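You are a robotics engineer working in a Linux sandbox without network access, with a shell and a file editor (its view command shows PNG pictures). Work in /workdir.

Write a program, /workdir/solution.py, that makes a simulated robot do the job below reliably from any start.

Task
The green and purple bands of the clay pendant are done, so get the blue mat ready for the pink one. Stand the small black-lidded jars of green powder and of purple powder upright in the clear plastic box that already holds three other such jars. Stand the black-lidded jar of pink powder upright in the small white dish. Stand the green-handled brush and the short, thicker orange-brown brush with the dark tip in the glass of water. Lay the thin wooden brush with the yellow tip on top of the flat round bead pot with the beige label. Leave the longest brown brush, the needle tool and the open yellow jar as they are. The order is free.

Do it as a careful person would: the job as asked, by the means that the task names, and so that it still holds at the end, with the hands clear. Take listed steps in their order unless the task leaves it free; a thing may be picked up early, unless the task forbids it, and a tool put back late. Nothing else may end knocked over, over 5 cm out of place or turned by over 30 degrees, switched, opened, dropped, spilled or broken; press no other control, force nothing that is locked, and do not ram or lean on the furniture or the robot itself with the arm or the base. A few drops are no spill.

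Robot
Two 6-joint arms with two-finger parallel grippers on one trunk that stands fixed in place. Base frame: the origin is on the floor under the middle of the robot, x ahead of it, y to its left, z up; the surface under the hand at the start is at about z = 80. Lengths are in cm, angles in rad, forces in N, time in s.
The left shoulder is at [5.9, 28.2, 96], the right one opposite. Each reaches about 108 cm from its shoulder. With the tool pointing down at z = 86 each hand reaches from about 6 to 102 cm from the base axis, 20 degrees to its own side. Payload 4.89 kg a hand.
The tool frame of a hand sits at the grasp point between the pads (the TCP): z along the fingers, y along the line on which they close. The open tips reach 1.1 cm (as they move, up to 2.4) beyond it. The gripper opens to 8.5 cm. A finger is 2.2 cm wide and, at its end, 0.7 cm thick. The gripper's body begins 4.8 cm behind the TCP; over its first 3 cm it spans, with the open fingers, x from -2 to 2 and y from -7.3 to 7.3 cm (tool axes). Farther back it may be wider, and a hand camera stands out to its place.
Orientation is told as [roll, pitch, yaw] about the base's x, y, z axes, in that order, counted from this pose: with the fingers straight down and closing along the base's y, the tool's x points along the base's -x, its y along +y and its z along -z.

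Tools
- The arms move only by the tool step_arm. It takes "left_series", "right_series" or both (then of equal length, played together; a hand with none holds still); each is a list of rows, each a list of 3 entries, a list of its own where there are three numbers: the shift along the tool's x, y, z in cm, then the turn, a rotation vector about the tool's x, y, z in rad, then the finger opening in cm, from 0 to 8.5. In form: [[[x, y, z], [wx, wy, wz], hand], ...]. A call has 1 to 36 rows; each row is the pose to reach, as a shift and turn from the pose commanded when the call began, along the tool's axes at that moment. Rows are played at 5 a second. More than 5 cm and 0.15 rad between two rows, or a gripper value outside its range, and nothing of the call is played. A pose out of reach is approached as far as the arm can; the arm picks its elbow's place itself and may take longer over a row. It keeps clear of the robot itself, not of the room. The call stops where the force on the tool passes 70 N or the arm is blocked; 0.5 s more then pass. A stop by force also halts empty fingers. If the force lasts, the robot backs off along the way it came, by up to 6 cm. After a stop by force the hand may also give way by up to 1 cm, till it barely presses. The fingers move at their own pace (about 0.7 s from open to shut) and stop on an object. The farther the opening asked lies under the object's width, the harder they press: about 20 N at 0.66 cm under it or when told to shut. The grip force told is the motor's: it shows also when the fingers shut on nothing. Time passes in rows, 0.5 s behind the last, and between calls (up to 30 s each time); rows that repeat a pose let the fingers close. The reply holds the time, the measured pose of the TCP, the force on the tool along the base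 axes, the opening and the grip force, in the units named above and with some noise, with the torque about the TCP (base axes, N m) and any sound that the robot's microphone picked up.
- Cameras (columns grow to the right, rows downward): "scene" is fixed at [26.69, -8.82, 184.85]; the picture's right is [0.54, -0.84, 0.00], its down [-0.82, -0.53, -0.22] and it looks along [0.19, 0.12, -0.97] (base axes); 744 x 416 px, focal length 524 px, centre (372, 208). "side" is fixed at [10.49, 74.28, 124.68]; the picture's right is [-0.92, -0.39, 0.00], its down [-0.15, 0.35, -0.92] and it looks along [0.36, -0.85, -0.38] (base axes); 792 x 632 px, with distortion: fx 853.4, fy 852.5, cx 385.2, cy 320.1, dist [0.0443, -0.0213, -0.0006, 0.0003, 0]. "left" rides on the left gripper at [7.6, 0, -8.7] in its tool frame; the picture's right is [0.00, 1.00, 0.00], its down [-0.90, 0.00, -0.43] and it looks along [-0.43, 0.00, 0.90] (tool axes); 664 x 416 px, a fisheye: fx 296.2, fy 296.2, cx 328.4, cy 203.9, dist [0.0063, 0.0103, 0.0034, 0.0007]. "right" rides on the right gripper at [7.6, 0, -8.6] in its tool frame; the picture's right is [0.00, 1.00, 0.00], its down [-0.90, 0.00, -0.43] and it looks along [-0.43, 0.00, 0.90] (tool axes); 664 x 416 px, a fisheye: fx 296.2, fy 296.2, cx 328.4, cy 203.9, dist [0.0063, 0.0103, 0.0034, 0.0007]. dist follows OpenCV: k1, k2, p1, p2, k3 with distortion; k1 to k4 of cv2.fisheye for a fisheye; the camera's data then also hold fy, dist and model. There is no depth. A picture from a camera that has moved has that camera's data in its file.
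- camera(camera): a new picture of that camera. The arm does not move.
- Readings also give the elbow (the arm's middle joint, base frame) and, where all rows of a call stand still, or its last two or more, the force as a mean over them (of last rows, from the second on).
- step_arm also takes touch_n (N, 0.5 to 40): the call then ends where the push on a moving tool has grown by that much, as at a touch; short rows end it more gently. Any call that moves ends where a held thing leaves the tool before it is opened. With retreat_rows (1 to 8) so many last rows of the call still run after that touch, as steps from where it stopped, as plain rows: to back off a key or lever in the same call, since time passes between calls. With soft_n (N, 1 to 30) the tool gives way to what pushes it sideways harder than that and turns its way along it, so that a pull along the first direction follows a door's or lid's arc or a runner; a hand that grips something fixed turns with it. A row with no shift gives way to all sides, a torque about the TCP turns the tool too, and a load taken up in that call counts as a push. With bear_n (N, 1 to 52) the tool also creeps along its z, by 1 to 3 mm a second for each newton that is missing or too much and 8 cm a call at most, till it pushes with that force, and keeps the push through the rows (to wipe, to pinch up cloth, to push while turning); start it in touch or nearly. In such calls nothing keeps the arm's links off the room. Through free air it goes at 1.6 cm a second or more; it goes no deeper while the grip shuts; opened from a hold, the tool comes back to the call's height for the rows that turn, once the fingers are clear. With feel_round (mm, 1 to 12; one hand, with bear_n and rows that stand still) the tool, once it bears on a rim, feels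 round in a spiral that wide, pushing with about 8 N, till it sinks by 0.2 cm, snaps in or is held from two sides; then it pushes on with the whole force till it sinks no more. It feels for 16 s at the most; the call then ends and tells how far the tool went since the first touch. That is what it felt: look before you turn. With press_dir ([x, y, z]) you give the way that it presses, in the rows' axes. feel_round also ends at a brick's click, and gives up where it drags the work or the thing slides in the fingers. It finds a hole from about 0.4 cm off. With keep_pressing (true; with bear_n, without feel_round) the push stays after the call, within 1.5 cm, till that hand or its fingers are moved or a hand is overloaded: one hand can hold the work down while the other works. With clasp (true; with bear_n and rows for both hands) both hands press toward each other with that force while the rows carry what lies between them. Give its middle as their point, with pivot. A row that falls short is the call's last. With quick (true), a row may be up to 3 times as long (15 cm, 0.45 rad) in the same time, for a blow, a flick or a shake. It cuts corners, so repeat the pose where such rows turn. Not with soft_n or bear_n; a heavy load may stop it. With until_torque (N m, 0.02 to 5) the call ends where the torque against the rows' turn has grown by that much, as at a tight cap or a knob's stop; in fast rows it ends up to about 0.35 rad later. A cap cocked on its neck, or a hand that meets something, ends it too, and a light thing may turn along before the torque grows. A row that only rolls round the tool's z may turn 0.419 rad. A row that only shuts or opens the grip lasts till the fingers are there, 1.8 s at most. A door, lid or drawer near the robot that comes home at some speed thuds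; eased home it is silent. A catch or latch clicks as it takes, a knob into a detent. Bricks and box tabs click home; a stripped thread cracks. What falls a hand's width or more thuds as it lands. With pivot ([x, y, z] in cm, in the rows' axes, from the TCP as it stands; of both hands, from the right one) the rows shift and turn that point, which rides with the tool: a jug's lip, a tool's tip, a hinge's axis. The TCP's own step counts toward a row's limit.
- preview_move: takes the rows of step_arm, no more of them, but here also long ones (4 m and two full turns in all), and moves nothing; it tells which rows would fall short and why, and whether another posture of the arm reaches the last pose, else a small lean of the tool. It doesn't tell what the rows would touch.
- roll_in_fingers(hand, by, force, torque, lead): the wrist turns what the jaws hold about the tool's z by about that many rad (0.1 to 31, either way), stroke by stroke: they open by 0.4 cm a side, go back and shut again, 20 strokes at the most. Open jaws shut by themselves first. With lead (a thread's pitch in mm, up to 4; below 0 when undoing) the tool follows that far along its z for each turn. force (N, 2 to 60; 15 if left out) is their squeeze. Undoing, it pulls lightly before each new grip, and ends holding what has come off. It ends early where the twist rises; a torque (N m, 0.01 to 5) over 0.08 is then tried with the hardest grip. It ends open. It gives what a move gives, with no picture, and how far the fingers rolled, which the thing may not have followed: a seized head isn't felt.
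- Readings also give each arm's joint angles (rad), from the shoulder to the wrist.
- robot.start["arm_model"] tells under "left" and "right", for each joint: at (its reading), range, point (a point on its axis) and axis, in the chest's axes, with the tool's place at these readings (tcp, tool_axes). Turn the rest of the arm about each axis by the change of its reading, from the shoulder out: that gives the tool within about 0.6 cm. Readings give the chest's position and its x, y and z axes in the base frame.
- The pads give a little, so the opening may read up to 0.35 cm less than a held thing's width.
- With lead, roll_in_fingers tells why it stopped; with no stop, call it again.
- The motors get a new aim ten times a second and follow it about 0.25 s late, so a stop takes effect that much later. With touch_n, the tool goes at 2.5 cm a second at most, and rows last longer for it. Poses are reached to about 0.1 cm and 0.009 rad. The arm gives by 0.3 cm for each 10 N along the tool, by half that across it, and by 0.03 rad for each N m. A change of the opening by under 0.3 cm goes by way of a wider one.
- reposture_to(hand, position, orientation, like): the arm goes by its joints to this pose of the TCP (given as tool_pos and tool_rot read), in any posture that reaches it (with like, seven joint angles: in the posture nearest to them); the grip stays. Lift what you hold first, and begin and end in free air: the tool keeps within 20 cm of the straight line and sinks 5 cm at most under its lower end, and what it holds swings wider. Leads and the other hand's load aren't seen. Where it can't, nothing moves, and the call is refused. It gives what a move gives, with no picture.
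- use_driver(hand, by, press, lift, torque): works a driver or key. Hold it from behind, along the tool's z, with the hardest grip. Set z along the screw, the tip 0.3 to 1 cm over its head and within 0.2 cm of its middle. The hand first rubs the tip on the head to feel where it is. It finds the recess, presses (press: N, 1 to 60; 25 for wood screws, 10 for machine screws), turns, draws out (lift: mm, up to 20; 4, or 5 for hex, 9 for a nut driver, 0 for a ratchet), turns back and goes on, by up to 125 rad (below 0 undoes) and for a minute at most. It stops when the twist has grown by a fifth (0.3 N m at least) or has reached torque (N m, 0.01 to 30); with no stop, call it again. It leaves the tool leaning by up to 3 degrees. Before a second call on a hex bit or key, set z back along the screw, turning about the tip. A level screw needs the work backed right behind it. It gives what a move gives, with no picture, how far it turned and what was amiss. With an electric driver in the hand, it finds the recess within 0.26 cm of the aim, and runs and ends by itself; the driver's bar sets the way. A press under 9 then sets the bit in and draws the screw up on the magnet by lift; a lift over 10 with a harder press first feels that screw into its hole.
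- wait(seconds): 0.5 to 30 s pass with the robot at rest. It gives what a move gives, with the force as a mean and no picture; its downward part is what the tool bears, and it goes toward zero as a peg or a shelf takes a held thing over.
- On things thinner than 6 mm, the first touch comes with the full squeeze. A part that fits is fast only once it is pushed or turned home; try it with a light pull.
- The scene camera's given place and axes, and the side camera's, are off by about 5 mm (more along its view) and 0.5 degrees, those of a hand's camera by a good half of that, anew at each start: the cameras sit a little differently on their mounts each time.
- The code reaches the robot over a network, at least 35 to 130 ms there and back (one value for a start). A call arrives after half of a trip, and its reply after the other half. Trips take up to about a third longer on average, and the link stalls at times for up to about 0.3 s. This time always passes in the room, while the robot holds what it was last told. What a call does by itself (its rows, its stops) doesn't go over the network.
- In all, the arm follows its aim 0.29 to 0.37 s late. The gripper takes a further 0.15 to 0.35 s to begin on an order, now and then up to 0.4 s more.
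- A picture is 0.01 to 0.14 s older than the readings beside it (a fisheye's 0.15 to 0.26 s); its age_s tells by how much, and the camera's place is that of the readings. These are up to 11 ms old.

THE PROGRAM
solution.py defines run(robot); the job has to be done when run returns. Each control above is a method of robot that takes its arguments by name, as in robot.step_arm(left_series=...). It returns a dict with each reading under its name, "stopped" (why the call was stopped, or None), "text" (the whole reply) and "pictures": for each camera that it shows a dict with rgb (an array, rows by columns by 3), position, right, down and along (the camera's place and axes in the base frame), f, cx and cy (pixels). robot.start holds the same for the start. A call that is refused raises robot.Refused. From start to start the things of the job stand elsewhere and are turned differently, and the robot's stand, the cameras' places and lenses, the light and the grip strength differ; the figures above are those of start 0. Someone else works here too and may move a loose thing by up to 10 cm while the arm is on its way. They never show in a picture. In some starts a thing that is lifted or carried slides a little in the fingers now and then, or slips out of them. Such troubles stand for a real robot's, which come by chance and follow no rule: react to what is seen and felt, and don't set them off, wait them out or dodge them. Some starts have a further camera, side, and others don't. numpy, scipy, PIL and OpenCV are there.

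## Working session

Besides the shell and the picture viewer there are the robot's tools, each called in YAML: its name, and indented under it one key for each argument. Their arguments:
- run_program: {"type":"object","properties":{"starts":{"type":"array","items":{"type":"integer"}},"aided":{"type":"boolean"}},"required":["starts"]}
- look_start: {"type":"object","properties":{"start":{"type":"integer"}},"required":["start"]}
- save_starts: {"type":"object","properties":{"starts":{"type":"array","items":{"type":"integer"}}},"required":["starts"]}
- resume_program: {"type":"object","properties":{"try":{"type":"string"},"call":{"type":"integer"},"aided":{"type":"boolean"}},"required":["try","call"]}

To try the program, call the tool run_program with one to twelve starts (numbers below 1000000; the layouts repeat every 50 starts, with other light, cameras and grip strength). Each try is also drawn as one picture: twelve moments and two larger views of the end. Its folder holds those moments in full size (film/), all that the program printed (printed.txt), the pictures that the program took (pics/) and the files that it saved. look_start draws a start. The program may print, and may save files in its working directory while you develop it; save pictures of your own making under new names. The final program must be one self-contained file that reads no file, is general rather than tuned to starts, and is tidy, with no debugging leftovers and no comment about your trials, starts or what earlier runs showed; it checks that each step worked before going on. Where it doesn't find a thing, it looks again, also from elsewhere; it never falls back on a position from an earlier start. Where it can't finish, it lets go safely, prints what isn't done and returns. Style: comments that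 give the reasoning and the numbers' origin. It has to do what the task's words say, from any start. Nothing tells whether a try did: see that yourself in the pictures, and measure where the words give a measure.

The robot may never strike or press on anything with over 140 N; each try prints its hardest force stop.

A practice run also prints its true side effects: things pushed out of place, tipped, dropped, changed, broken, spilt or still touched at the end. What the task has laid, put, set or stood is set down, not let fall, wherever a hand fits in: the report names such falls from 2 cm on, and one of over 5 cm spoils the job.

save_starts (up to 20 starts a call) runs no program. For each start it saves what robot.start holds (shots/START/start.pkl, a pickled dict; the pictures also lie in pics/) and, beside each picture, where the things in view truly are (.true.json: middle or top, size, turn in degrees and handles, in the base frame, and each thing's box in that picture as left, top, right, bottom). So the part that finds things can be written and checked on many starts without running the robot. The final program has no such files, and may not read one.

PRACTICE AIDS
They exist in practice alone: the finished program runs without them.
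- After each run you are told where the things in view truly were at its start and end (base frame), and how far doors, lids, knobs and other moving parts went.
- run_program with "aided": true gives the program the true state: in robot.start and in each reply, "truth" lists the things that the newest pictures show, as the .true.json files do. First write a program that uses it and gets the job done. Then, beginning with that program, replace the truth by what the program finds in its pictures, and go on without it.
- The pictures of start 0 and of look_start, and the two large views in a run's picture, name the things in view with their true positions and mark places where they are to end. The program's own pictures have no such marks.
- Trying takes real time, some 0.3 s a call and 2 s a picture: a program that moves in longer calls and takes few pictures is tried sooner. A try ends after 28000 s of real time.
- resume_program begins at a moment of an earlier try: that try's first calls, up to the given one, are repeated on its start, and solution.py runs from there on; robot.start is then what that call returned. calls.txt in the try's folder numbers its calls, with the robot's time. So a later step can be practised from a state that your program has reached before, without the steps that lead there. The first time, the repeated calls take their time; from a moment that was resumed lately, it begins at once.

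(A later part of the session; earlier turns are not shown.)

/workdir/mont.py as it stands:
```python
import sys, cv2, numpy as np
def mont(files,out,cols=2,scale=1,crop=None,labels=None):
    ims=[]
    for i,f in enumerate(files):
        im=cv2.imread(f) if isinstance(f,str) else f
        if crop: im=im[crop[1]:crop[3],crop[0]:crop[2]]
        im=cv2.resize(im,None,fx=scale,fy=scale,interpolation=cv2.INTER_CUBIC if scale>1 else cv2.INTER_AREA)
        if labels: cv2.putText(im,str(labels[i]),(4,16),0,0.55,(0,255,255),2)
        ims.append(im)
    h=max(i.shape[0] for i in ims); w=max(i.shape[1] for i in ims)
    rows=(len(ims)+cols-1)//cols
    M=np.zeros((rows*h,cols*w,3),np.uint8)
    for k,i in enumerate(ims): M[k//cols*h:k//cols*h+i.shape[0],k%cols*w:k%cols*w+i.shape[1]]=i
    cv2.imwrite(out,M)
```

View /workdir/v/a.png

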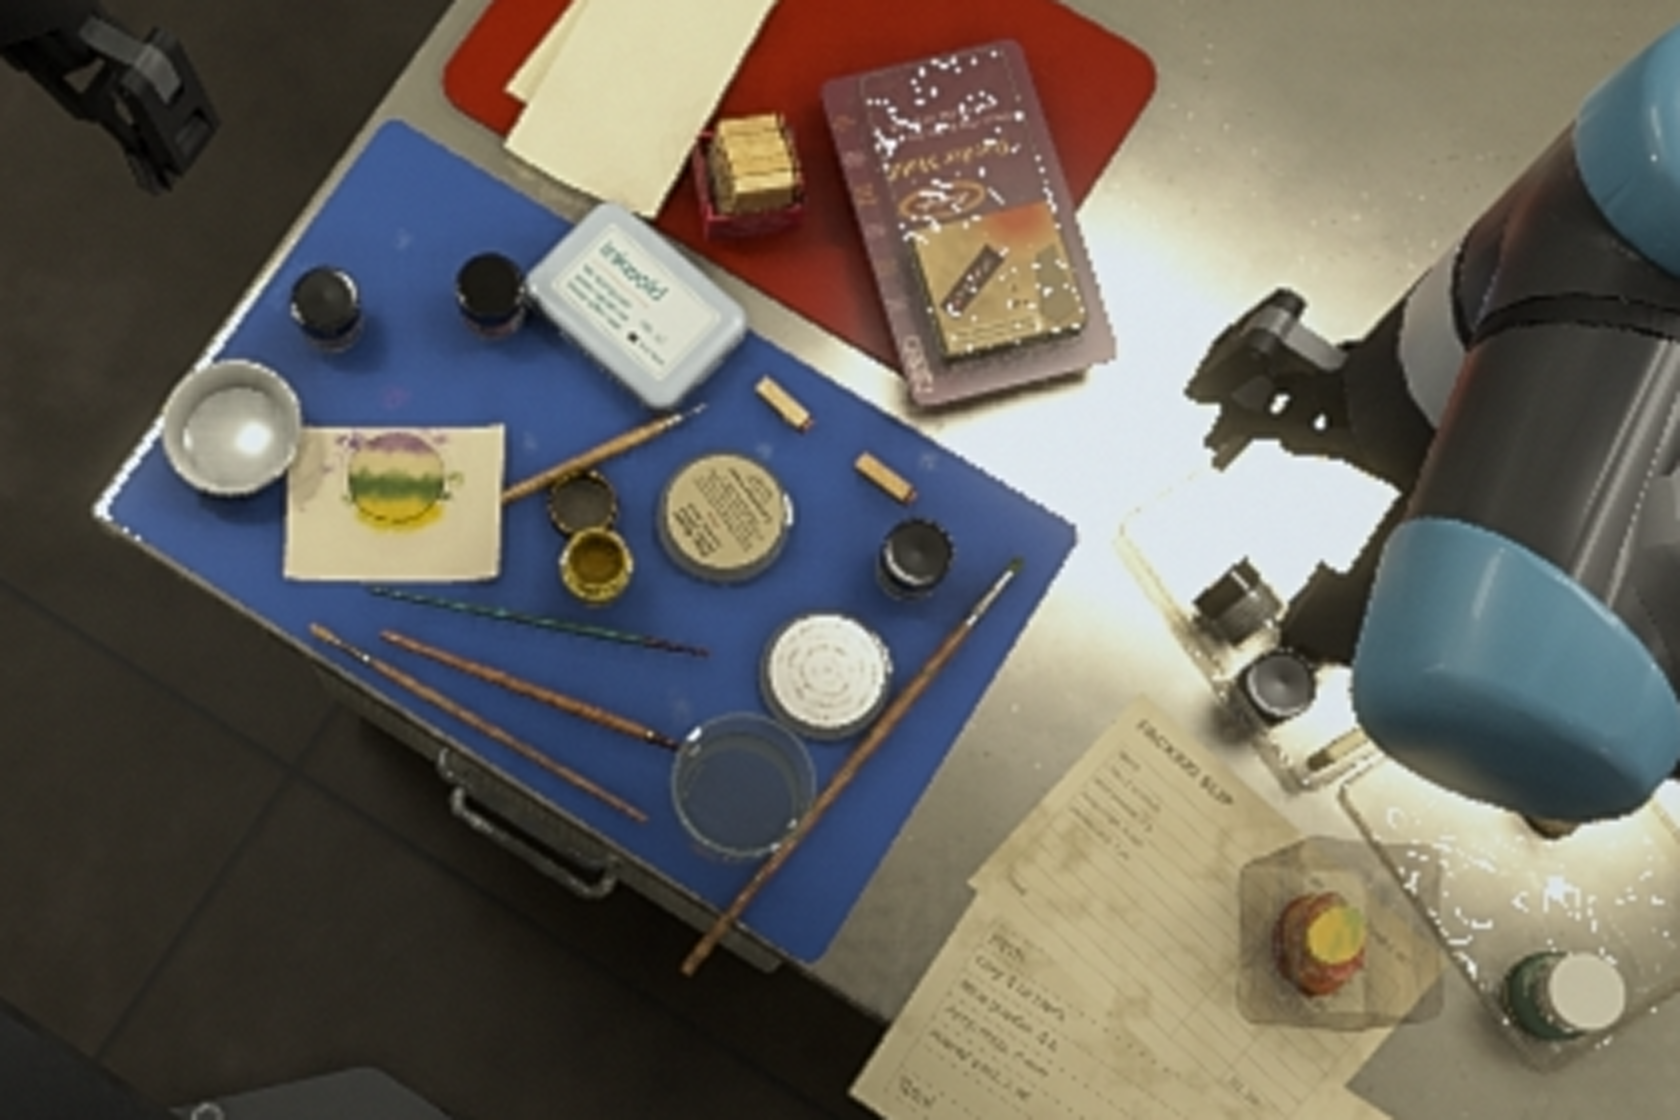

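View /workdir/v/b.png

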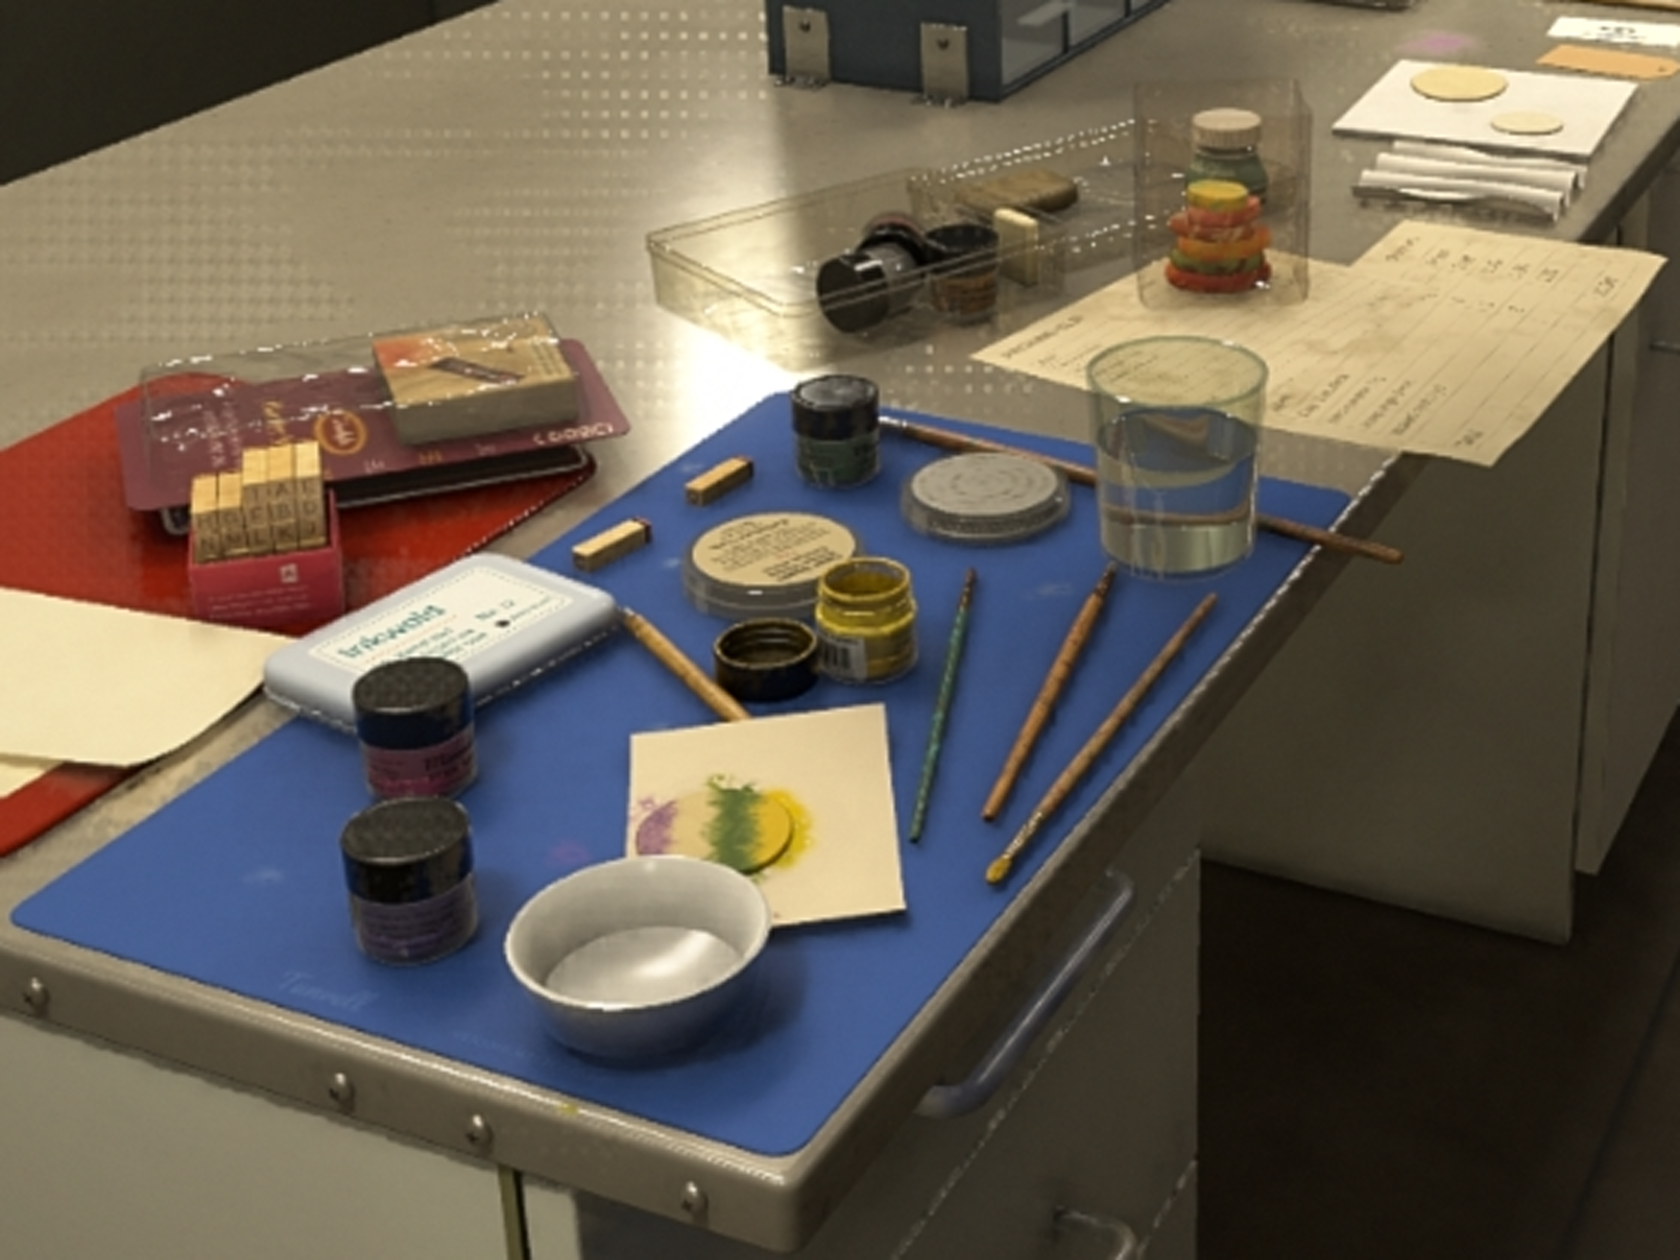

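View /workdir/v/c.png

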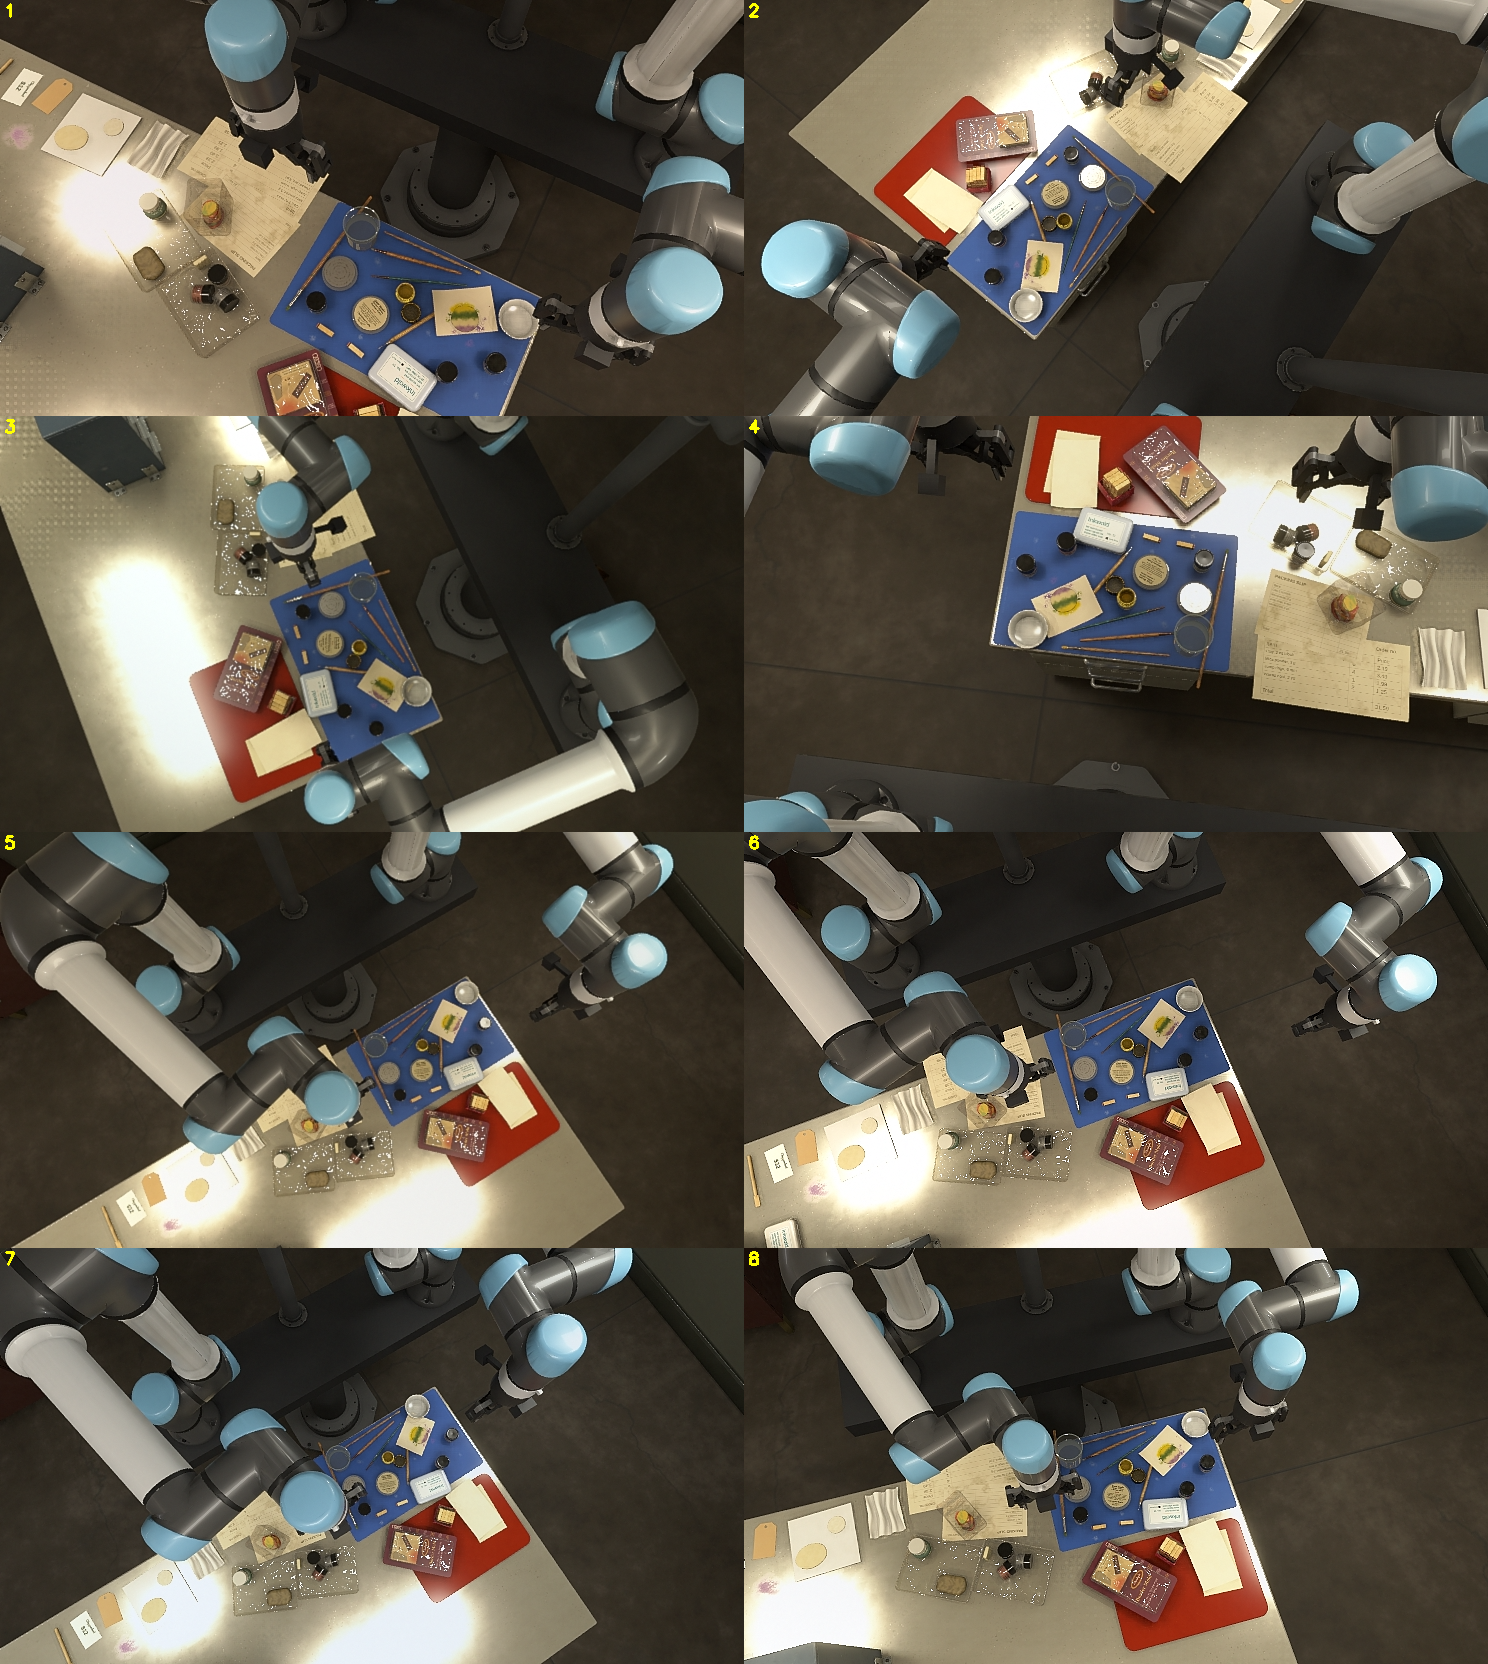

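```bash
cd /workdir; cat > tr.py <<'E'
import json,glob,pickle,numpy as np
def truth(i):
    T={}
    for f in glob.glob(f'shots/{i}/pics/000_*.true.json'):
        for t in json.load(open(f))['things']: T[t['name']]=t
    return T
def start(i): return pickle.load(open(f'shots/{i}/start.pkl','rb'))
def P(t): return np.array(t.get('centre',t.get('top')))
E
python3 -c "
from tr import *
names=set()
for i in range(30): names|=set(truth(i))
print(names)
for n in sorted(names):
    if 'lid' in n: continue
    print(n)
    print('  '+' | '.join(('%d: %.1f %.1f %.1f y%.0f'%(i,*P(truth(i)[n]),truth(i)[n]['yaw'])) for i in range(30) if n in truth(i)))
    print('  ',set(tuple(truth(i)[n]['size']) for i in range(30) if n in truth(i)), set(truth(i)[n].get('tilt') for i in range(30) if n in truth(i)))
for i in range(30):
    s=start(i); print(i,s['left_tool_pos'],s['right_tool_pos'],s['chest position'],s['pictures']['scene']['position'],s['pictures']['scene']['f'],s['pictures']['scene']['rgb'].shape,s['pictures']['left']['f'],s['pictures']['left']['rgb'].shape,list(s['pictures']))
"
```

```text
{'gold mica jar', 'clear pigment box', 'purple mica jar lid', 'short paint brush', 'glitter pot lid', 'silver mica jar lid', 'gold mica jar lid', 'clay scrap', 'copper mica jar lid', 'brush water glass', 'letter stamp', 'pink mica jar', 'paper scrap', 'purple mica jar', 'black ink pad lid', 'green mica jar', 'green mica jar lid', 'silver mica jar', 'oval clay pendant', 'water cup', 'round paint brush', 'long paint brush', 'pink mica jar lid', 'glitter pot', 'plain card', 'bead pot', 'needle tool', 'clear plastic bag', 'thin paint brush', 'mixing dish'}
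bead pot
  0: 57.2 1.6 80.7 y67 | 1: 62.2 1.6 80.7 y67 | 2: 57.2 1.6 80.7 y67 | 3: 57.2 1.6 80.7 y67 | 4: 57.2 -3.4 80.7 y67 | 5: 57.2 6.6 80.7 y67 | 6: 57.2 6.6 80.7 y67 | 7: 52.2 -3.4 80.7 y67 | 8: 52.2 6.6 80.7 y67 | 9: 57.2 -3.4 80.7 y67 | 10: 57.2 6.6 80.7 y67 | 11: 52.2 6.6 80.7 y67 | 12: 57.2 6.6 80.7 y67 | 13: 62.2 1.6 80.7 y67 | 14: 62.2 1.6 80.7 y67 | 15: 57.2 1.6 80.7 y67 | 16: 62.2 1.6 80.7 y67 | 17: 57.2 1.6 80.7 y67 | 18: 57.2 1.6 80.7 y67 | 19: 57.2 1.6 80.7 y67 | 20: 52.2 1.6 80.7 y67 | 21: 62.2 1.6 80.7 y67 | 22: 62.2 -3.4 80.7 y67 | 23: 52.2 1.6 80.7 y67 | 24: 62.2 6.6 80.7 y67 | 25: 52.2 6.6 80.7 y67 | 26: 52.2 6.6 80.7 y67 | 27: 62.2 1.6 80.7 y67 | 28: 62.2 1.6 80.7 y67 | 29: 57.2 1.6 80.7 y67
   {(6.9, 6.7, 1.2)} {0}
brush water glass
  1: 49.5 -6.8 83.9 y-90 | 12: 44.5 -1.8 83.9 y-90 | 18: 44.5 -6.8 83.9 y-90 | 19: 44.5 -6.8 83.9 y-90 | 21: 49.5 -6.8 83.9 y-90 | 22: 49.5 -11.8 83.9 y-90 | 27: 49.5 -6.8 83.9 y-90 | 28: 49.5 -6.8 83.9 y-90
   {(6.8, 6.6, 7.5)} {1}
clay scrap
  2: 54.2 -34.3 83.2 y-170 | 4: 54.0 -39.4 84.6 y168 | 5: 53.8 -29.6 83.9 y-124 | 6: 53.8 -29.6 83.9 y-124 | 9: 54.0 -39.4 84.6 y168 | 13: 59.2 -34.3 83.2 y-170 | 14: 58.8 -34.6 83.9 y-124 | 20: 48.8 -34.6 83.9 y-124 | 24: 59.0 -29.4 84.6 y168 | 29: 53.8 -34.6 83.9 y-124
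   {(3.2, 2.5, 0.7), (3.5, 2.9, 0.8), (4.2, 2.9, 0.7)} {1}
clear pigment box
  0: 68.9 -25.6 80.1 y-116 | 1: 73.9 -25.7 80.1 y-116 | 2: 68.9 -25.6 80.1 y-116 | 3: 68.9 -25.6 80.1 y-116 | 4: 68.9 -30.6 80.1 y-116 | 5: 68.9 -20.6 80.1 y-116 | 6: 68.9 -20.6 80.1 y-116 | 7: 63.9 -30.6 80.1 y-116 | 8: 63.9 -20.6 80.1 y-116 | 9: 68.9 -30.6 80.1 y-116 | 10: 68.9 -20.6 80.1 y-116 | 11: 63.9 -20.6 80.1 y-116 | 12: 68.9 -20.6 80.1 y-116 | 13: 73.9 -25.7 80.1 y-116 | 14: 73.9 -25.7 80.1 y-116 | 15: 68.9 -25.6 80.1 y-116 | 16: 73.9 -25.7 80.1 y-116 | 17: 68.9 -25.6 80.1 y-116 | 18: 68.9 -25.6 80.1 y-116 | 19: 68.9 -25.6 80.1 y-116 | 20: 63.9 -25.6 80.1 y-116 | 21: 73.9 -25.7 80.1 y-116 | 22: 73.9 -30.7 80.1 y-116 | 23: 63.9 -25.6 80.1 y-116 | 24: 73.9 -20.7 80.1 y-116 | 25: 63.9 -20.6 80.1 y-116 | 26: 63.9 -20.6 80.1 y-116 | 27: 73.9 -25.7 80.1 y-116 | 28: 73.9 -25.7 80.1 y-116 | 29: 68.9 -25.6 80.1 y-116
   {(15.3, 11.3)} {None}
clear plastic bagTraceback (most recent call last):
  File "<string>", line 9, in <module>
    print('  '+' | '.join(('%d: %.1f %.1f %.1f y%.0f'%(i,*P(truth(i)[n]),truth(i)[n]['yaw'])) for i in range(30) if n in truth(i)))
               ~~~~~~~~~~^^^^^^^^^^^^^^^^^^^^^^^^^^^^^^^^^^^^^^^^^^^^^^^^^^^^^^^^^^^^^^^^^^^^^^^^^^^^^^^^^^^^^^^^^^^^^^^^^^^^^^^^^
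  File "<string>", line 9, in <genexpr>
    print('  '+' | '.join(('%d: %.1f %.1f %.1f y%.0f'%(i,*P(truth(i)[n]),truth(i)[n]['yaw'])) for i in range(30) if n in truth(i)))
                                                                         ~~~~~~~~~~~^^^^^^^
KeyError: 'yaw'
```

```bash
cd /workdir; python3 -c "
from tr import *
TT=[truth(i) for i in range(30)]
names=set()
for T in TT: names|=set(T)
for n in sorted(names):
    rows={}
    for i,T in enumerate(TT):
        if n in T:
            t=T[n]; d=P(t)-P(T['bead pot'])*[1,1,0]+[57.2,1.6,0]
            rows.setdefault((tuple(float(x) for x in np.round(d,1)),t.get('yaw'),t.get('tilt'),tuple(t['size']),tuple(t.get('foot_top_z',()))),[]).append(i)
    print(n)
    for k,v in rows.items(): print('    ',k,v if len(v)<8 else len(v))
for i in range(30):
    s=start(i); print(i,s['left_tool_pos'],s['right_tool_pos'],s['pictures']['scene']['position'],s['pictures']['scene']['f'],s['pictures']['left']['f'],s['pictures']['left']['rgb'].shape,list(s['pictures']))
"
```

```text
bead pot
     ((57.2, 1.6, 80.7), 67.0, 0, (6.9, 6.7, 1.2), (80.1, 81.4)) 30
black ink pad lid
     ((64.5, 11.6, 81.2), -101.0, 0, (10.6, 7.4, 1.0), (80.7, 81.7)) [16]
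brush water glass
     ((44.5, -6.8, 83.9), -90.0, 1, (6.8, 6.6, 7.5), (80.1, 87.7)) 8
clay scrap
     ((54.2, -34.3, 83.2), -170.0, 1, (4.2, 2.9, 0.7), (82.8, 83.5)) [2, 13]
     ((54.0, -34.4, 84.6), 168.0, 1, (3.2, 2.5, 0.7), (84.3, 85.0)) [4, 9, 24]
     ((53.8, -34.6, 83.9), -124.0, 1, (3.5, 2.9, 0.8), (83.5, 84.3)) [5, 6, 14, 20, 29]
clear pigment box
     ((68.9, -25.6, 80.1), -116.0, None, (15.3, 11.3), ()) 21
     ((68.9, -25.7, 80.1), -116.0, None, (15.3, 11.3), ()) 9Traceback (most recent call last):
  File "<string>", line 11, in <module>
    rows.setdefault((tuple(float(x) for x in np.round(d,1)),t.get('yaw'),t.get('tilt'),tuple(t['size']),tuple(t.get('foot_top_z',()))),[]).append(i)
                                                                                             ~^^^^^^^^
KeyError: 'size'
```

```bash
cd /workdir; python3 -c "
from tr import *
TT=[truth(i) for i in range(30)]
names=set()
for T in TT: names|=set(T)
for n in sorted(names)[5:]:
    rows={}
    for i,T in enumerate(TT):
        if n in T:
            t=T[n]
            if 'size' not in t: print(t); continue
            d=P(t)-P(T['bead pot'])*[1,1,0]+[57.2,1.6,0]
            rows.setdefault((tuple(float(x) for x in np.round(d,1)),t.get('yaw'),t.get('tilt'),tuple(t['size']),tuple(t.get('foot_top_z',()))),[]).append(i)
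    print(n)
    for k,v in rows.items(): print('    ',k,v if len(v)<8 else len(v))
for i in range(30):
    s=start(i); print(i,s['left_tool_pos'],s['right_tool_pos'],s['pictures']['scene']['position'],s['pictures']['scene']['f'],s['pictures']['left']['f'],s['pictures']['left']['rgb'].shape,len(s['pictures']))
"
```

```text
{'name': 'clear plastic bag', 'centre': [53.8, -34.3, 84.5], 'corners': [[58.3, -35.1, 81.7], [55.7, -30.2, 83.3], [49.3, -33.5, 89.6], [52.0, -38.5, 81.7]], 'top_z': 89.6, 'box': [-19, 123, 29, 190]}
{'name': 'clear plastic bag', 'centre': [53.8, -39.3, 84.5], 'corners': [[58.3, -40.1, 81.7], [55.7, -35.2, 83.3], [49.3, -38.5, 89.6], [52.0, -43.5, 81.7]], 'top_z': 89.6, 'box': [-18, 100, 37, 171]}
{'name': 'clear plastic bag', 'centre': [53.8, -29.3, 84.5], 'corners': [[58.3, -30.1, 81.7], [55.7, -25.2, 83.3], [49.3, -28.5, 89.6], [52.0, -33.5, 81.7]], 'top_z': 89.6, 'box': [-18, 101, 13, 164]}
{'name': 'clear plastic bag', 'centre': [53.8, -29.3, 84.5], 'corners': [[58.3, -30.1, 81.7], [55.7, -25.2, 83.3], [49.3, -28.5, 89.6], [52.0, -33.5, 81.7]], 'top_z': 89.6}
{'name': 'clear plastic bag', 'centre': [58.8, -34.3, 84.5], 'corners': [[63.3, -35.1, 81.7], [60.7, -30.2, 83.3], [54.3, -33.5, 89.6], [57.0, -38.5, 81.7]], 'top_z': 89.6, 'box': [-18, 106, 26, 172]}
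{'name': 'clear plastic bag', 'centre': [58.8, -34.3, 84.5], 'corners': [[63.3, -35.1, 81.7], [60.7, -30.2, 83.3], [54.3, -33.5, 89.6], [57.0, -38.5, 81.7]], 'top_z': 89.6, 'box': [-18, 98, 14, 164]}
{'name': 'clear plastic bag', 'centre': [48.8, -34.3, 84.5], 'corners': [[53.3, -35.1, 81.7], [50.7, -30.2, 83.3], [44.3, -33.5, 89.6], [47.0, -38.5, 81.7]], 'top_z': 89.6}
{'name': 'clear plastic bag', 'centre': [58.8, -29.3, 84.5], 'corners': [[63.3, -30.1, 81.7], [60.7, -25.2, 83.3], [54.3, -28.5, 89.6], [57.0, -33.5, 81.7]], 'top_z': 89.6, 'box': [-18, 115, 4, 164]}
{'name': 'clear plastic bag', 'centre': [53.8, -34.3, 84.5], 'corners': [[58.3, -35.1, 81.7], [55.7, -30.2, 83.3], [49.3, -33.5, 89.6], [52.0, -38.5, 81.7]], 'top_z': 89.6}
clear plastic bag
copper mica jar lid
     ((67.7, -26.5, 81.9), -155.0, 89, (3.6, 3.6, 1.4), (79.7, 84.1)) [0, 10, 11, 23, 26]
glitter pot
     ((52.9, -7.2, 80.6), -70.0, 0, (6.7, 6.5, 1.0), (80.1, 81.1)) [19, 22, 27]
glitter pot lid
     ((52.9, -7.1, 80.9), -70.0, 0, (6.7, 6.5, 0.7), (80.6, 81.3)) [7, 8, 12]
     ((52.9, -7.2, 80.9), -70.0, 0, (6.7, 6.5, 0.7), (80.6, 81.3)) [18, 19, 21, 22, 27]
gold mica jar
     ((63.8, -26.5, 81.8), -13.0, 0, (3.5, 3.5, 3.3), (80.1, 83.5)) [0, 9, 11, 20, 23, 26]
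gold mica jar lid
     ((63.8, -26.5, 83.0), -13.0, 0, (3.6, 3.6, 1.4), (82.3, 83.7)) 21
green mica jar
     ((60.0, -8.0, 81.8), 35.0, 0, (3.5, 3.5, 3.3), (80.1, 83.4)) 28
     ((60.0, -7.9, 81.8), 35.0, 0, (3.5, 3.5, 3.3), (80.1, 83.4)) [12, 25]
green mica jar lid
     ((60.0, -8.0, 83.0), 35.0, 0, (3.6, 3.6, 1.4), (82.3, 83.7)) 18
     ((60.0, -7.9, 83.0), 35.0, 0, (3.6, 3.6, 1.4), (82.3, 83.7)) [12, 25]
letter stamp
     ((73.6, 9.9, 85.1), -139.0, 90, (0.8, 0.8, 3.4), (84.7, 85.5)) [3]
     ((63.4, -4.5, 80.5), 174.0, 90, (0.8, 0.8, 3.4), (80.1, 81.0)) [8]
long paint brush
     ((49.9, -10.8, 80.5), -7.0, 1, (27.8, 0.8, 0.8), (80.0, 81.0)) [6, 13, 18, 19, 21, 22, 27]
mixing dish
     ((47.1, 25.3, 80.5), 11.0, None, (4.0, 4.0), ()) [0]
     ((46.2, 25.7, 81.5), -152.0, 0, (7.2, 7.0, 2.7), (80.1, 82.8)) [1]
     ((45.6, 25.2, 80.5), -12.0, None, (4.0, 4.0), ()) [2]
     ((42.9, 20.9, 80.5), -90.0, None, (4.0, 4.0), ()) [3]
     ((43.0, 22.7, 80.5), -90.0, None, (4.0, 4.0), ()) [4]
     ((44.6, 25.7, 80.5), -32.0, None, (4.0, 4.0), ()) [5]
     ((45.5, 25.7, 80.5), 35.0, None, (4.0, 4.0), ()) [6]
     ((42.8, 21.0, 80.5), 178.0, None, (4.0, 4.0), ()) [7]
     ((44.7, 25.5, 80.5), 164.0, None, (4.0, 4.0), ()) [8]
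     ((47.3, 25.9, 80.5), -21.0, None, (4.0, 4.0), ()) [9]
     ((43.7, 26.2, 80.5), 178.0, None, (4.0, 4.0), ()) [10]
     ((44.8, 25.9, 80.5), -68.0, None, (4.0, 4.0), ()) [11]
     ((46.4, 25.7, 81.5), -67.0, 0, (7.2, 7.0, 2.7), (80.1, 82.8)) [12]
     ((46.4, 25.4, 80.5), -19.0, None, (4.0, 4.0), ()) [13]
     ((45.0, 24.9, 80.5), -177.0, None, (4.0, 4.0), ()) [14]
     ((44.4, 26.1, 81.5), -177.0, 0, (7.2, 7.0, 2.7), (80.1, 82.8)) [15]
     ((46.1, 26.1, 80.5), 84.0, None, (4.0, 4.0), ()) [16]
     ((42.9, 22.7, 81.5), -92.0, 0, (7.2, 7.0, 2.7), (80.1, 82.8)) [17]
     ((46.9, 25.8, 80.5), 95.0, None, (4.0, 4.0), ()) [18]
     ((45.5, 25.7, 80.5), 108.0, None, (4.0, 4.0), ()) [19]
     ((45.8, 25.1, 80.5), 87.0, None, (4.0, 4.0), ()) [20]
     ((47.8, 26.3, 81.5), 1.0, 0, (7.2, 7.0, 2.7), (80.1, 82.8)) [21]
     ((47.4, 25.6, 80.5), 96.0, None, (4.0, 4.0), ()) [22]
     ((43.6, 25.7, 80.5), -103.0, None, (4.0, 4.0), ()) [23]
     ((46.2, 26.1, 80.5), -100.0, None, (4.0, 4.0), ()) [24]
     ((45.9, 25.1, 81.5), -2.0, 0, (7.2, 7.0, 2.7), (80.1, 82.8)) [25]
     ((46.1, 25.5, 80.5), -90.0, None, (4.0, 4.0), ()) [26]
     ((44.6, 25.9, 80.5), 110.0, None, (4.0, 4.0), ()) [27]
     ((46.4, 25.6, 81.5), 178.0, 0, (7.2, 7.0, 2.7), (80.1, 82.8)) [28]
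     ((44.9, 25.4, 80.5), -80.0, None, (4.0, 4.0), ()) [29]
needle tool
     ((56.8, 8.8, 80.5), -32.0, 0, (12.8, 0.7, 0.7), (80.1, 80.8)) [17]
oval clay pendant
     ((50.0, 17.3, 80.3), -60.0, 0, (5.1, 4.9, 0.2), (80.1, 80.4)) [1, 15, 17, 25, 28]
     ((50.2, 17.4, 80.3), -57.0, 0, (5.1, 4.9, 0.2), (80.1, 80.4)) [7]
{'name': 'paper scrap', 'centre': [53.7, 16.5, 80.3], 'corners': [[60.2, 13.9, 80.8], [54.3, 23.4, 80.4], [47.3, 19.0, 80.7], [53.1, 9.7, 81.3]], 'top_z': 81.3, 'box': [146, 69, 259, 185]}
{'name': 'paper scrap', 'centre': [48.7, 16.5, 80.3], 'corners': [[55.2, 13.9, 80.8], [49.3, 23.4, 80.4], [42.3, 19.0, 80.7], [48.1, 9.7, 81.3]], 'top_z': 81.3, 'box': [126, 71, 241, 189]}
{'name': 'paper scrap', 'centre': [48.7, 16.5, 80.3], 'corners': [[55.2, 13.9, 80.8], [49.3, 23.4, 80.4], [42.3, 19.0, 80.7], [48.1, 9.7, 81.3]], 'top_z': 81.3, 'box': [205, 59, 328, 173]}
{'name': 'paper scrap', 'centre': [53.7, 16.5, 80.3], 'corners': [[60.2, 13.9, 80.8], [54.3, 23.4, 80.4], [47.3, 19.0, 80.7], [53.1, 9.7, 81.3]], 'top_z': 81.3, 'box': [188, 60, 298, 169]}
paper scrap
pink mica jar
     ((60.5, 18.1, 81.8), 28.0, 0, (3.5, 3.5, 3.3), (80.1, 83.4)) 30
pink mica jar lid
     ((60.5, 18.1, 83.0), 28.0, 0, (3.6, 3.6, 1.4), (82.3, 83.7)) 13
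{'name': 'plain card', 'centre': [78.4, 19.6, 80.4], 'corners': [[85.6, 23.7, 80.4], [71.6, 24.4, 80.4], [71.2, 15.5, 80.4], [85.2, 14.7, 80.4]], 'top_z': 80.4, 'box': [234, 189, 287, 281]}
{'name': 'plain card', 'centre': [81.3, 18.6, 80.7], 'corners': [[89.1, 14.8, 81.1], [88.3, 23.8, 80.7], [73.4, 22.4, 81.2], [74.2, 13.5, 81.1]], 'top_z': 81.2, 'box': [192, 178, 287, 288]}
plain card
purple mica jar
     ((55.3, 24.9, 81.8), 92.0, 0, (3.5, 3.5, 3.3), (80.1, 83.4)) 30
purple mica jar lid
     ((55.3, 24.9, 83.0), 92.0, 0, (3.6, 3.6, 1.4), (82.3, 83.7)) 19
round paint brush
     ((41.2, 6.5, 80.4), 92.0, 0, (20.0, 0.6, 0.6), (80.0, 80.7)) 30
short paint brush
     ((44.2, 4.5, 80.4), -79.0, 0, (17.8, 0.7, 0.7), (80.0, 80.8)) 30
silver mica jar
     ((66.9, -23.3, 81.9), 163.0, 89, (3.5, 3.5, 3.3), (79.7, 84.1)) 10
silver mica jar lid
     ((67.3, -22.1, 81.9), 163.0, 89, (3.6, 3.6, 1.4), (79.7, 84.1)) 8
thin paint brush
     ((47.4, 6.7, 80.4), -69.0, 0, (18.3, 0.5, 0.5), (80.0, 80.7)) 30
water cup
     ((44.5, -6.9, 80.6), -90.0, None, (4.1, 4.1), ()) 18
     ((44.5, -6.9, 80.7), -90.0, None, (4.1, 4.1), ()) 12
0 [48.41, 28.27, 112.16] [61.11, -20.64, 110.8] [ 26.69  -8.82 184.85] 524.4 296.2 (416, 664, 3) 4
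1 [55.74, 31.09, 102.95] [53.56, -16.42, 111.06] [ 80.33  11.59 183.5 ] 563.6 296.2 (416, 664, 3) 4
2 [55.04, 31.62, 110.58] [52.25, -20.34, 105.4] [ 25.3   19.62 183.28] 457.2 296.2 (416, 664, 3) 4
3 [65.83, 29.66, 103.77] [54.66, -12.39, 110.41] [ 54.88  20.28 221.23] 571.5 296.2 (416, 664, 3) 4
4 [58.11, 24.18, 112.13] [59.57, -27.03, 112.07] [ 19.12  -1.23 183.55] 571.5 296.2 (416, 664, 3) 4
5 [60.12, 36.09, 106.39] [53.87, -15.59, 107.51] [ 56.46 -10.5  187.16] 360.2 296.2 (416, 664, 3) 4
6 [64.7, 48.01, 104.32] [54.2, -14.25, 107.21] [ 6.6930e+01 -1.0000e-02  1.9067e+02] 418.6 296.2 (416, 664, 3) 4
7 [51.77, 21.55, 111.04] [52.89, -18.51, 112.53] [ 57.95 -14.01 186.15] 369.9 296.2 (416, 664, 3) 4
8 [54.37, 31.54, 109.1] [55.33, -8.88, 102.25] [ 91.4   -5.   212.74] 571.5 296.2 (416, 664, 3) 4
9 [65.0, 31.0, 103.81] [57.85, -24.52, 103.85] [ 55.15   5.7  189.59] 570.6 296.2 (416, 664, 3) 4
10 [53.11, 40.72, 103.68] [61.79, -12.86, 103.87] [ 78.08  12.51 185.14] 568.7 296.2 (416, 664, 3) 4
11 [61.22, 44.51, 105.13] [54.93, -11.16, 104.66] [ 48.2   34.76 187.37] 571.5 296.2 (416, 664, 3) 4
12 [54.19, 44.05, 105.97] [46.99, -6.48, 112.15] [ 58.82   3.95 190.77] 425.5 296.2 (416, 664, 3) 4
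13 [63.45, 32.73, 111.39] [56.03, -20.85, 105.84] [ 90.56  -4.15 181.29] 411.8 296.2 (416, 664, 3) 4
14 [65.23, 28.28, 105.7] [58.34, -21.25, 107.75] [ 73.58  -6.23 185.3 ] 383.2 296.2 (416, 664, 3) 4
15 [50.4, 33.21, 102.39] [54.25, -14.09, 109.07] [ 55.23  -2.74 189.09] 354.0 296.2 (416, 664, 3) 4
16 [69.75, 29.08, 101.98] [59.93, -19.29, 107.18] [ 58.49  17.57 185.43] 550.1 296.2 (416, 664, 3) 4
17 [51.02, 23.26, 104.91] [56.96, -20.48, 110.77] [ 69.29 -12.32 220.39] 506.0 296.2 (416, 664, 3) 4
18 [58.66, 33.83, 107.26] [53.74, -15.94, 105.87] [ 70.92   3.95 186.67] 571.5 296.2 (416, 664, 3) 4
19 [56.42, 34.16, 112.52] [53.47, -16.72, 103.06] [ 83.56 -11.25 182.07] 367.4 296.2 (416, 664, 3) 4
20 [67.57, 44.09, 106.78] [51.76, -21.51, 106.66] [ 53.73  -0.79 192.67] 296.1 296.2 (416, 664, 3) 4
21 [50.97, 31.38, 108.2] [59.18, -14.63, 109.74] [ 64.29   3.9  187.88] 571.5 296.2 (416, 664, 3) 4
22 [52.09, 20.68, 109.75] [59.7, -19.42, 107.53] [ 79.29 -12.4  219.72] 530.0 296.2 (416, 664, 3) 4
23 [64.65, 40.62, 104.09] [56.07, -20.58, 103.9] [ 41.13  10.06 191.95] 509.6 296.2 (416, 664, 3) 4
24 [65.32, 36.98, 105.28] [62.83, -16.56, 106.28] [ 85.94   7.81 182.81] 533.4 296.2 (416, 664, 3) 4
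25 [51.26, 35.61, 108.38] [55.4, -8.56, 112.43] [ 63.05  10.11 221.59] 571.5 296.2 (416, 664, 3) 4
26 [62.08, 38.67, 108.92] [54.34, -13.67, 106.48] [ 47.27  18.8  188.19] 531.2 296.2 (416, 664, 3) 4
27 [57.93, 24.9, 108.95] [53.32, -17.3, 104.96] [ 68.62 -16.26 185.46] 355.2 296.2 (416, 664, 3) 4
28 [56.27, 26.66, 107.7] [53.01, -18.23, 112.49] [ 69.2   -3.87 186.04] 389.5 296.2 (416, 664, 3) 4
29 [66.74, 43.33, 106.25] [56.17, -19.51, 111.25] [ 16.1    2.94 187.53] 522.8 296.2 (416, 664, 3) 4
```

```bash
cd /workdir; cat > solution.py <<'E'
import numpy as np, pickle, time
from scipy.spatial.transform import Rotation as Rot, Slerp
R0=np.diag([-1.,1,-1])
def ori(yaw=0,pitch=0):
    return Rot.from_euler('yz',[pitch,yaw],degrees=True).as_matrix()@R0
class A:
    def __init__(s,robot): s.r=robot; s.last=robot.start; s.w={'left':8.5,'right':8.5}
    def pose(s,h): return np.array(s.last[h+'_tool_pos']),Rot.from_euler('xyz',s.last[h+'_tool_rot']).as_matrix()@R0
    def go(s,h,p,R,w=None,step=4,**kw):
        if w is not None: s.w[h]=w
        p0,Rs=s.pose(h); p=np.array(p,float)
        rv=Rot.from_matrix(Rs.T@R).as_rotvec()
        n=int(max(1,np.ceil(np.linalg.norm(p-p0)/step),np.ceil(np.linalg.norm(rv)/0.13)))
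        rows=[[(Rs.T@(p-p0)*k/n).tolist(),(rv*k/n).tolist(),s.w[h]] for k in range(1,n+1)]
        rows+=[rows[-1]]
        t=time.time()
        s.last=s.r.step_arm(**{h+'_series':rows},**kw)
        print(h,p,s.last[h+'_tool_pos'],s.last[h+'_tool_rot'],s.last['stopped'],list(s.last.get('pictures',{})),round(time.time()-t,1))
def run(robot):
    a=A(robot); T={t['name']:t for t in robot.start['truth']}
    b=np.array(T['bead pot']['centre'])*[1,1,0]-[57.2,1.6,0]
    a.go('right',b+[55,-45,112],ori())
    print(a.last['text'])
    for p,y,pt in [((56,18,100),0,15),((56,-2,100),0,15),((48,8,92),0,0),((58,22,90),0,0),((48,-7,96),0,0),((52,8,104),-90,20)]:
        a.go('left',b+p,ori(y,pt)); r=robot.camera(camera='left'); print(r['text'])
    a.go('left',b+[55,40,110],ori())
    for p,y,pt in [((72,-25,102),0,15),((72,-25,92),0,0),((70,-25,94),90,0),((70,-25,94),-90,0)]:
        a.go('right',b+p,ori(y,pt)); r=robot.camera(camera='right')
E
```

```text
(no output)
```

run_program:
  starts: [0]
  aided: true

```text
start 0: the program ran to its end; ended at 34 s after 22 calls; force stops 0; side effects: none; picture: runs/003_start0/film.png
truly, at the start (base frame, cm): green mica jar middle [60.0, -8.0, 81.8], turned 35.0 degrees; clear pigment box top [68.9, -25.6, 80.1], turned -116.0 degrees; purple mica jar middle [55.3, 24.9, 81.8], turned 92.0 degrees; pink mica jar middle [60.5, 18.1, 81.8], turned 28.0 degrees; mixing dish top [47.1, 25.3, 80.5], turned 11.0 degrees; thin paint brush middle [47.4, 6.7, 80.4], turned -69.0 degrees; water cup top [44.5, -6.9, 80.6], turned -90.0 degrees; round paint brush middle [41.2, 6.5, 80.4], turned 92.0 degrees; bead pot middle [57.2, 1.6, 80.7], turned 67.0 degrees; short paint brush middle [44.2, 4.5, 80.4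], turned -79.0 degrees; gold mica jar lid middle [63.8, -26.5, 83.0], turned -13.0 degrees; silver mica jar lid middle [67.3, -22.1, 81.9], turned 163.0 degrees; silver mica jar middle [66.9, -23.3, 81.9], turned 163.0 degrees; purple mica jar lid middle [55.3, 24.9, 83.0], turned 92.0 degrees; copper mica jar lid middle [67.7, -26.5, 81.9], turned -155.0 degrees; gold mica jar middle [63.8, -26.5, 81.8], turned -13.0 degrees
truly, at the end (base frame, cm): green mica jar middle [60.0, -8.0, 81.8], turned 35.0 degrees; clear pigment box top [68.9, -25.6, 80.1], turned -116.0 degrees; purple mica jar middle [55.3, 24.9, 81.8], turned 92.0 degrees; pink mica jar middle [60.5, 18.1, 81.8], turned 28.0 degrees; mixing dish top [47.1, 25.3, 80.5], turned 11.0 degrees; thin paint brush middle [47.4, 6.7, 80.4], turned -69.0 degrees; water cup top [44.5, -6.9, 80.6], turned -90.0 degrees; round paint brush middle [41.2, 6.5, 80.4], turned 92.0 degrees; bead pot middle [57.2, 1.6, 80.7], turned 67.0 degrees; short paint brush middle [44.2, 4.5, 80.4], turned -79.0 degrees; copper mica jar lid middle [67.7, -26.5, 81.9], turned -155.0 degrees; gold mica jar lid middle [63.8, -26.5, 83.0], turned -13.0 degrees; silver mica jar middle [66.9, -23.3, 81.9], turned 163.0 degrees; copper mica jar middle [68.2, -27.6, 81.9], turned -155.0 degrees; silver mica jar lid middle [67.3, -22.1, 81.9], turned 163.0 degrees; clear plastic box middle [68.9, -25.6, 81.8], turned -116.0 degrees
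right [ 55. -45. 112.] [54.98, -44.96, 111.91] [0.002, 0.0, 0.0] None [] 2.5
t: 2.4
left_tool_pos: [48.41, 28.26, 112.16]
left_tool_rot: [0.0, 0.0, 0.0]
left_force: [0.4, 0.3, -0.3]
left_moment: [0.0, -0.03, 0.0]
left_width: 8.5
left_grasp_force: 0.1
left_joint angles: [0.009, -0.157, 0.0, 1.77, 1.613, 1.571, 0.007]
left_elbow: [-0.81, 41.31, 137.91]
right_tool_pos: [54.98, -44.96, 111.91]
right_tool_rot: [0.002, 0.0, 0.0]
right_force: [-0.2, 0.8, -0.4]
right_moment: [-0.01, 0.01, 0.01]
right_width: 8.52
right_grasp_force: 0.1
right_joint angles: [-0.337, -0.045, 0.0, 1.676, 1.63, 1.569, -0.337]
right_elbow: [4.02, -40.79, 138.82]
right joints allow a turn about the tool's z of: [3.316, -2.618]
chest position: [0.0, -0.0, 96.0]
chest axes: [[1.0, -0.0001, 0.0], [0.0001, 1.0, 0.0], [0.0, 0.0, 1.0]]
left [ 56.  18. 100.] [55.93, 17.8, 100.01] [0.002, 0.262, -0.002] None [] 2.0
taken
left [ 56.  -2. 100.] [55.92, -1.79, 100.29] [0.002, 0.26, -0.002] None [] 2.1
taken
left [48.  8. 92.] [48.13, 8.1, 91.79] [-0.005, 0.002, 0.006] None [] 1.9
taken
left [58. 22. 90.] [58.3, 21.78, 90.06] [-0.003, 0.0, -0.005] None [] 2.1
taken
left [48. -7. 96.] [47.73, -6.92, 95.98] [0.0, -0.004, 0.006] None [] 3.0
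taken
left [ 52.   8. 104.] [52.05, 7.78, 103.72] [-0.005, 0.353, -1.571] None [] 4.0
taken
left [ 55.  40. 110.] [55.14, 40.16, 110.13] [0.0, -0.002, -0.002] None [] 3.7
right [ 72. -25. 102.] [71.95, -25.04, 101.99] [-0.002, 0.262, 0.0] None [] 3.3
right [ 72. -25.  92.] [72.14, -24.96, 92.05] [-0.004, 0.004, 0.0] None [] 1.8
right [ 70. -25.  94.] [69.98, -25.08, 94.13] [-0.002, -0.005, 1.569] None [] 4.1
right [ 70. -25.  94.] [69.87, -24.95, 93.88] [0.007, 0.0, -1.571] None [] 7.0
```

```bash
cd /workdir; ls runs/003_start0 runs/003_start0/*/ | head -90; head -8 runs/003_start0/calls.txt | cut -c1-200; python3 -c "
from mont import *
import glob
f=sorted(glob.glob('runs/003_start0/pics/*.png')); f=[x for x in f if '000_' not in x]
print(f)
mont(f[:6],'v/a.png',2,1.3); mont(f[6:],'v/b.png',2,1.3)"
```

```text
runs/003_start0:
calls.txt
film
film.png
pics
printed.txt
solution.py

runs/003_start0/film/:
00_0s.png
01_6s.png
02_6s.png
03_13s.png
04_13s.png
05_20s.png
06_20s.png
07_28s.png
08_28s.png
09_34s.png
10_34s.png
11_34s.png

runs/003_start0/pics/:
000_left.json
000_left.png
000_right.json
000_right.png
000_scene.json
000_scene.png
000_side.json
000_side.png
003_left.json
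003_left.png
006_left.json
006_left.png
008_left.json
008_left.png
010_left.json
010_left.png
013_left.json
013_left.png
015_left.json
015_left.png
019_right.json
019_right.png
021_right.json
021_right.png
024_right.json
024_right.png
027_right.json
027_right.png
1 2.4 s step_arm
2 4.3 s step_arm
3 4.4 s camera
4 6.3 s step_arm
5 6.4 s camera
6 8.1 s step_arm
7 8.2 s camera
8 10.1 s step_arm
['runs/003_start0/pics/003_left.png', 'runs/003_start0/pics/006_left.png', 'runs/003_start0/pics/008_left.png', 'runs/003_start0/pics/010_left.png', 'runs/003_start0/pics/013_left.png', 'runs/003_start0/pics/015_left.png', 'runs/003_start0/pics/019_right.png', 'runs/003_start0/pics/021_right.png', 'runs/003_start0/pics/024_right.png', 'runs/003_start0/pics/027_right.png']
```

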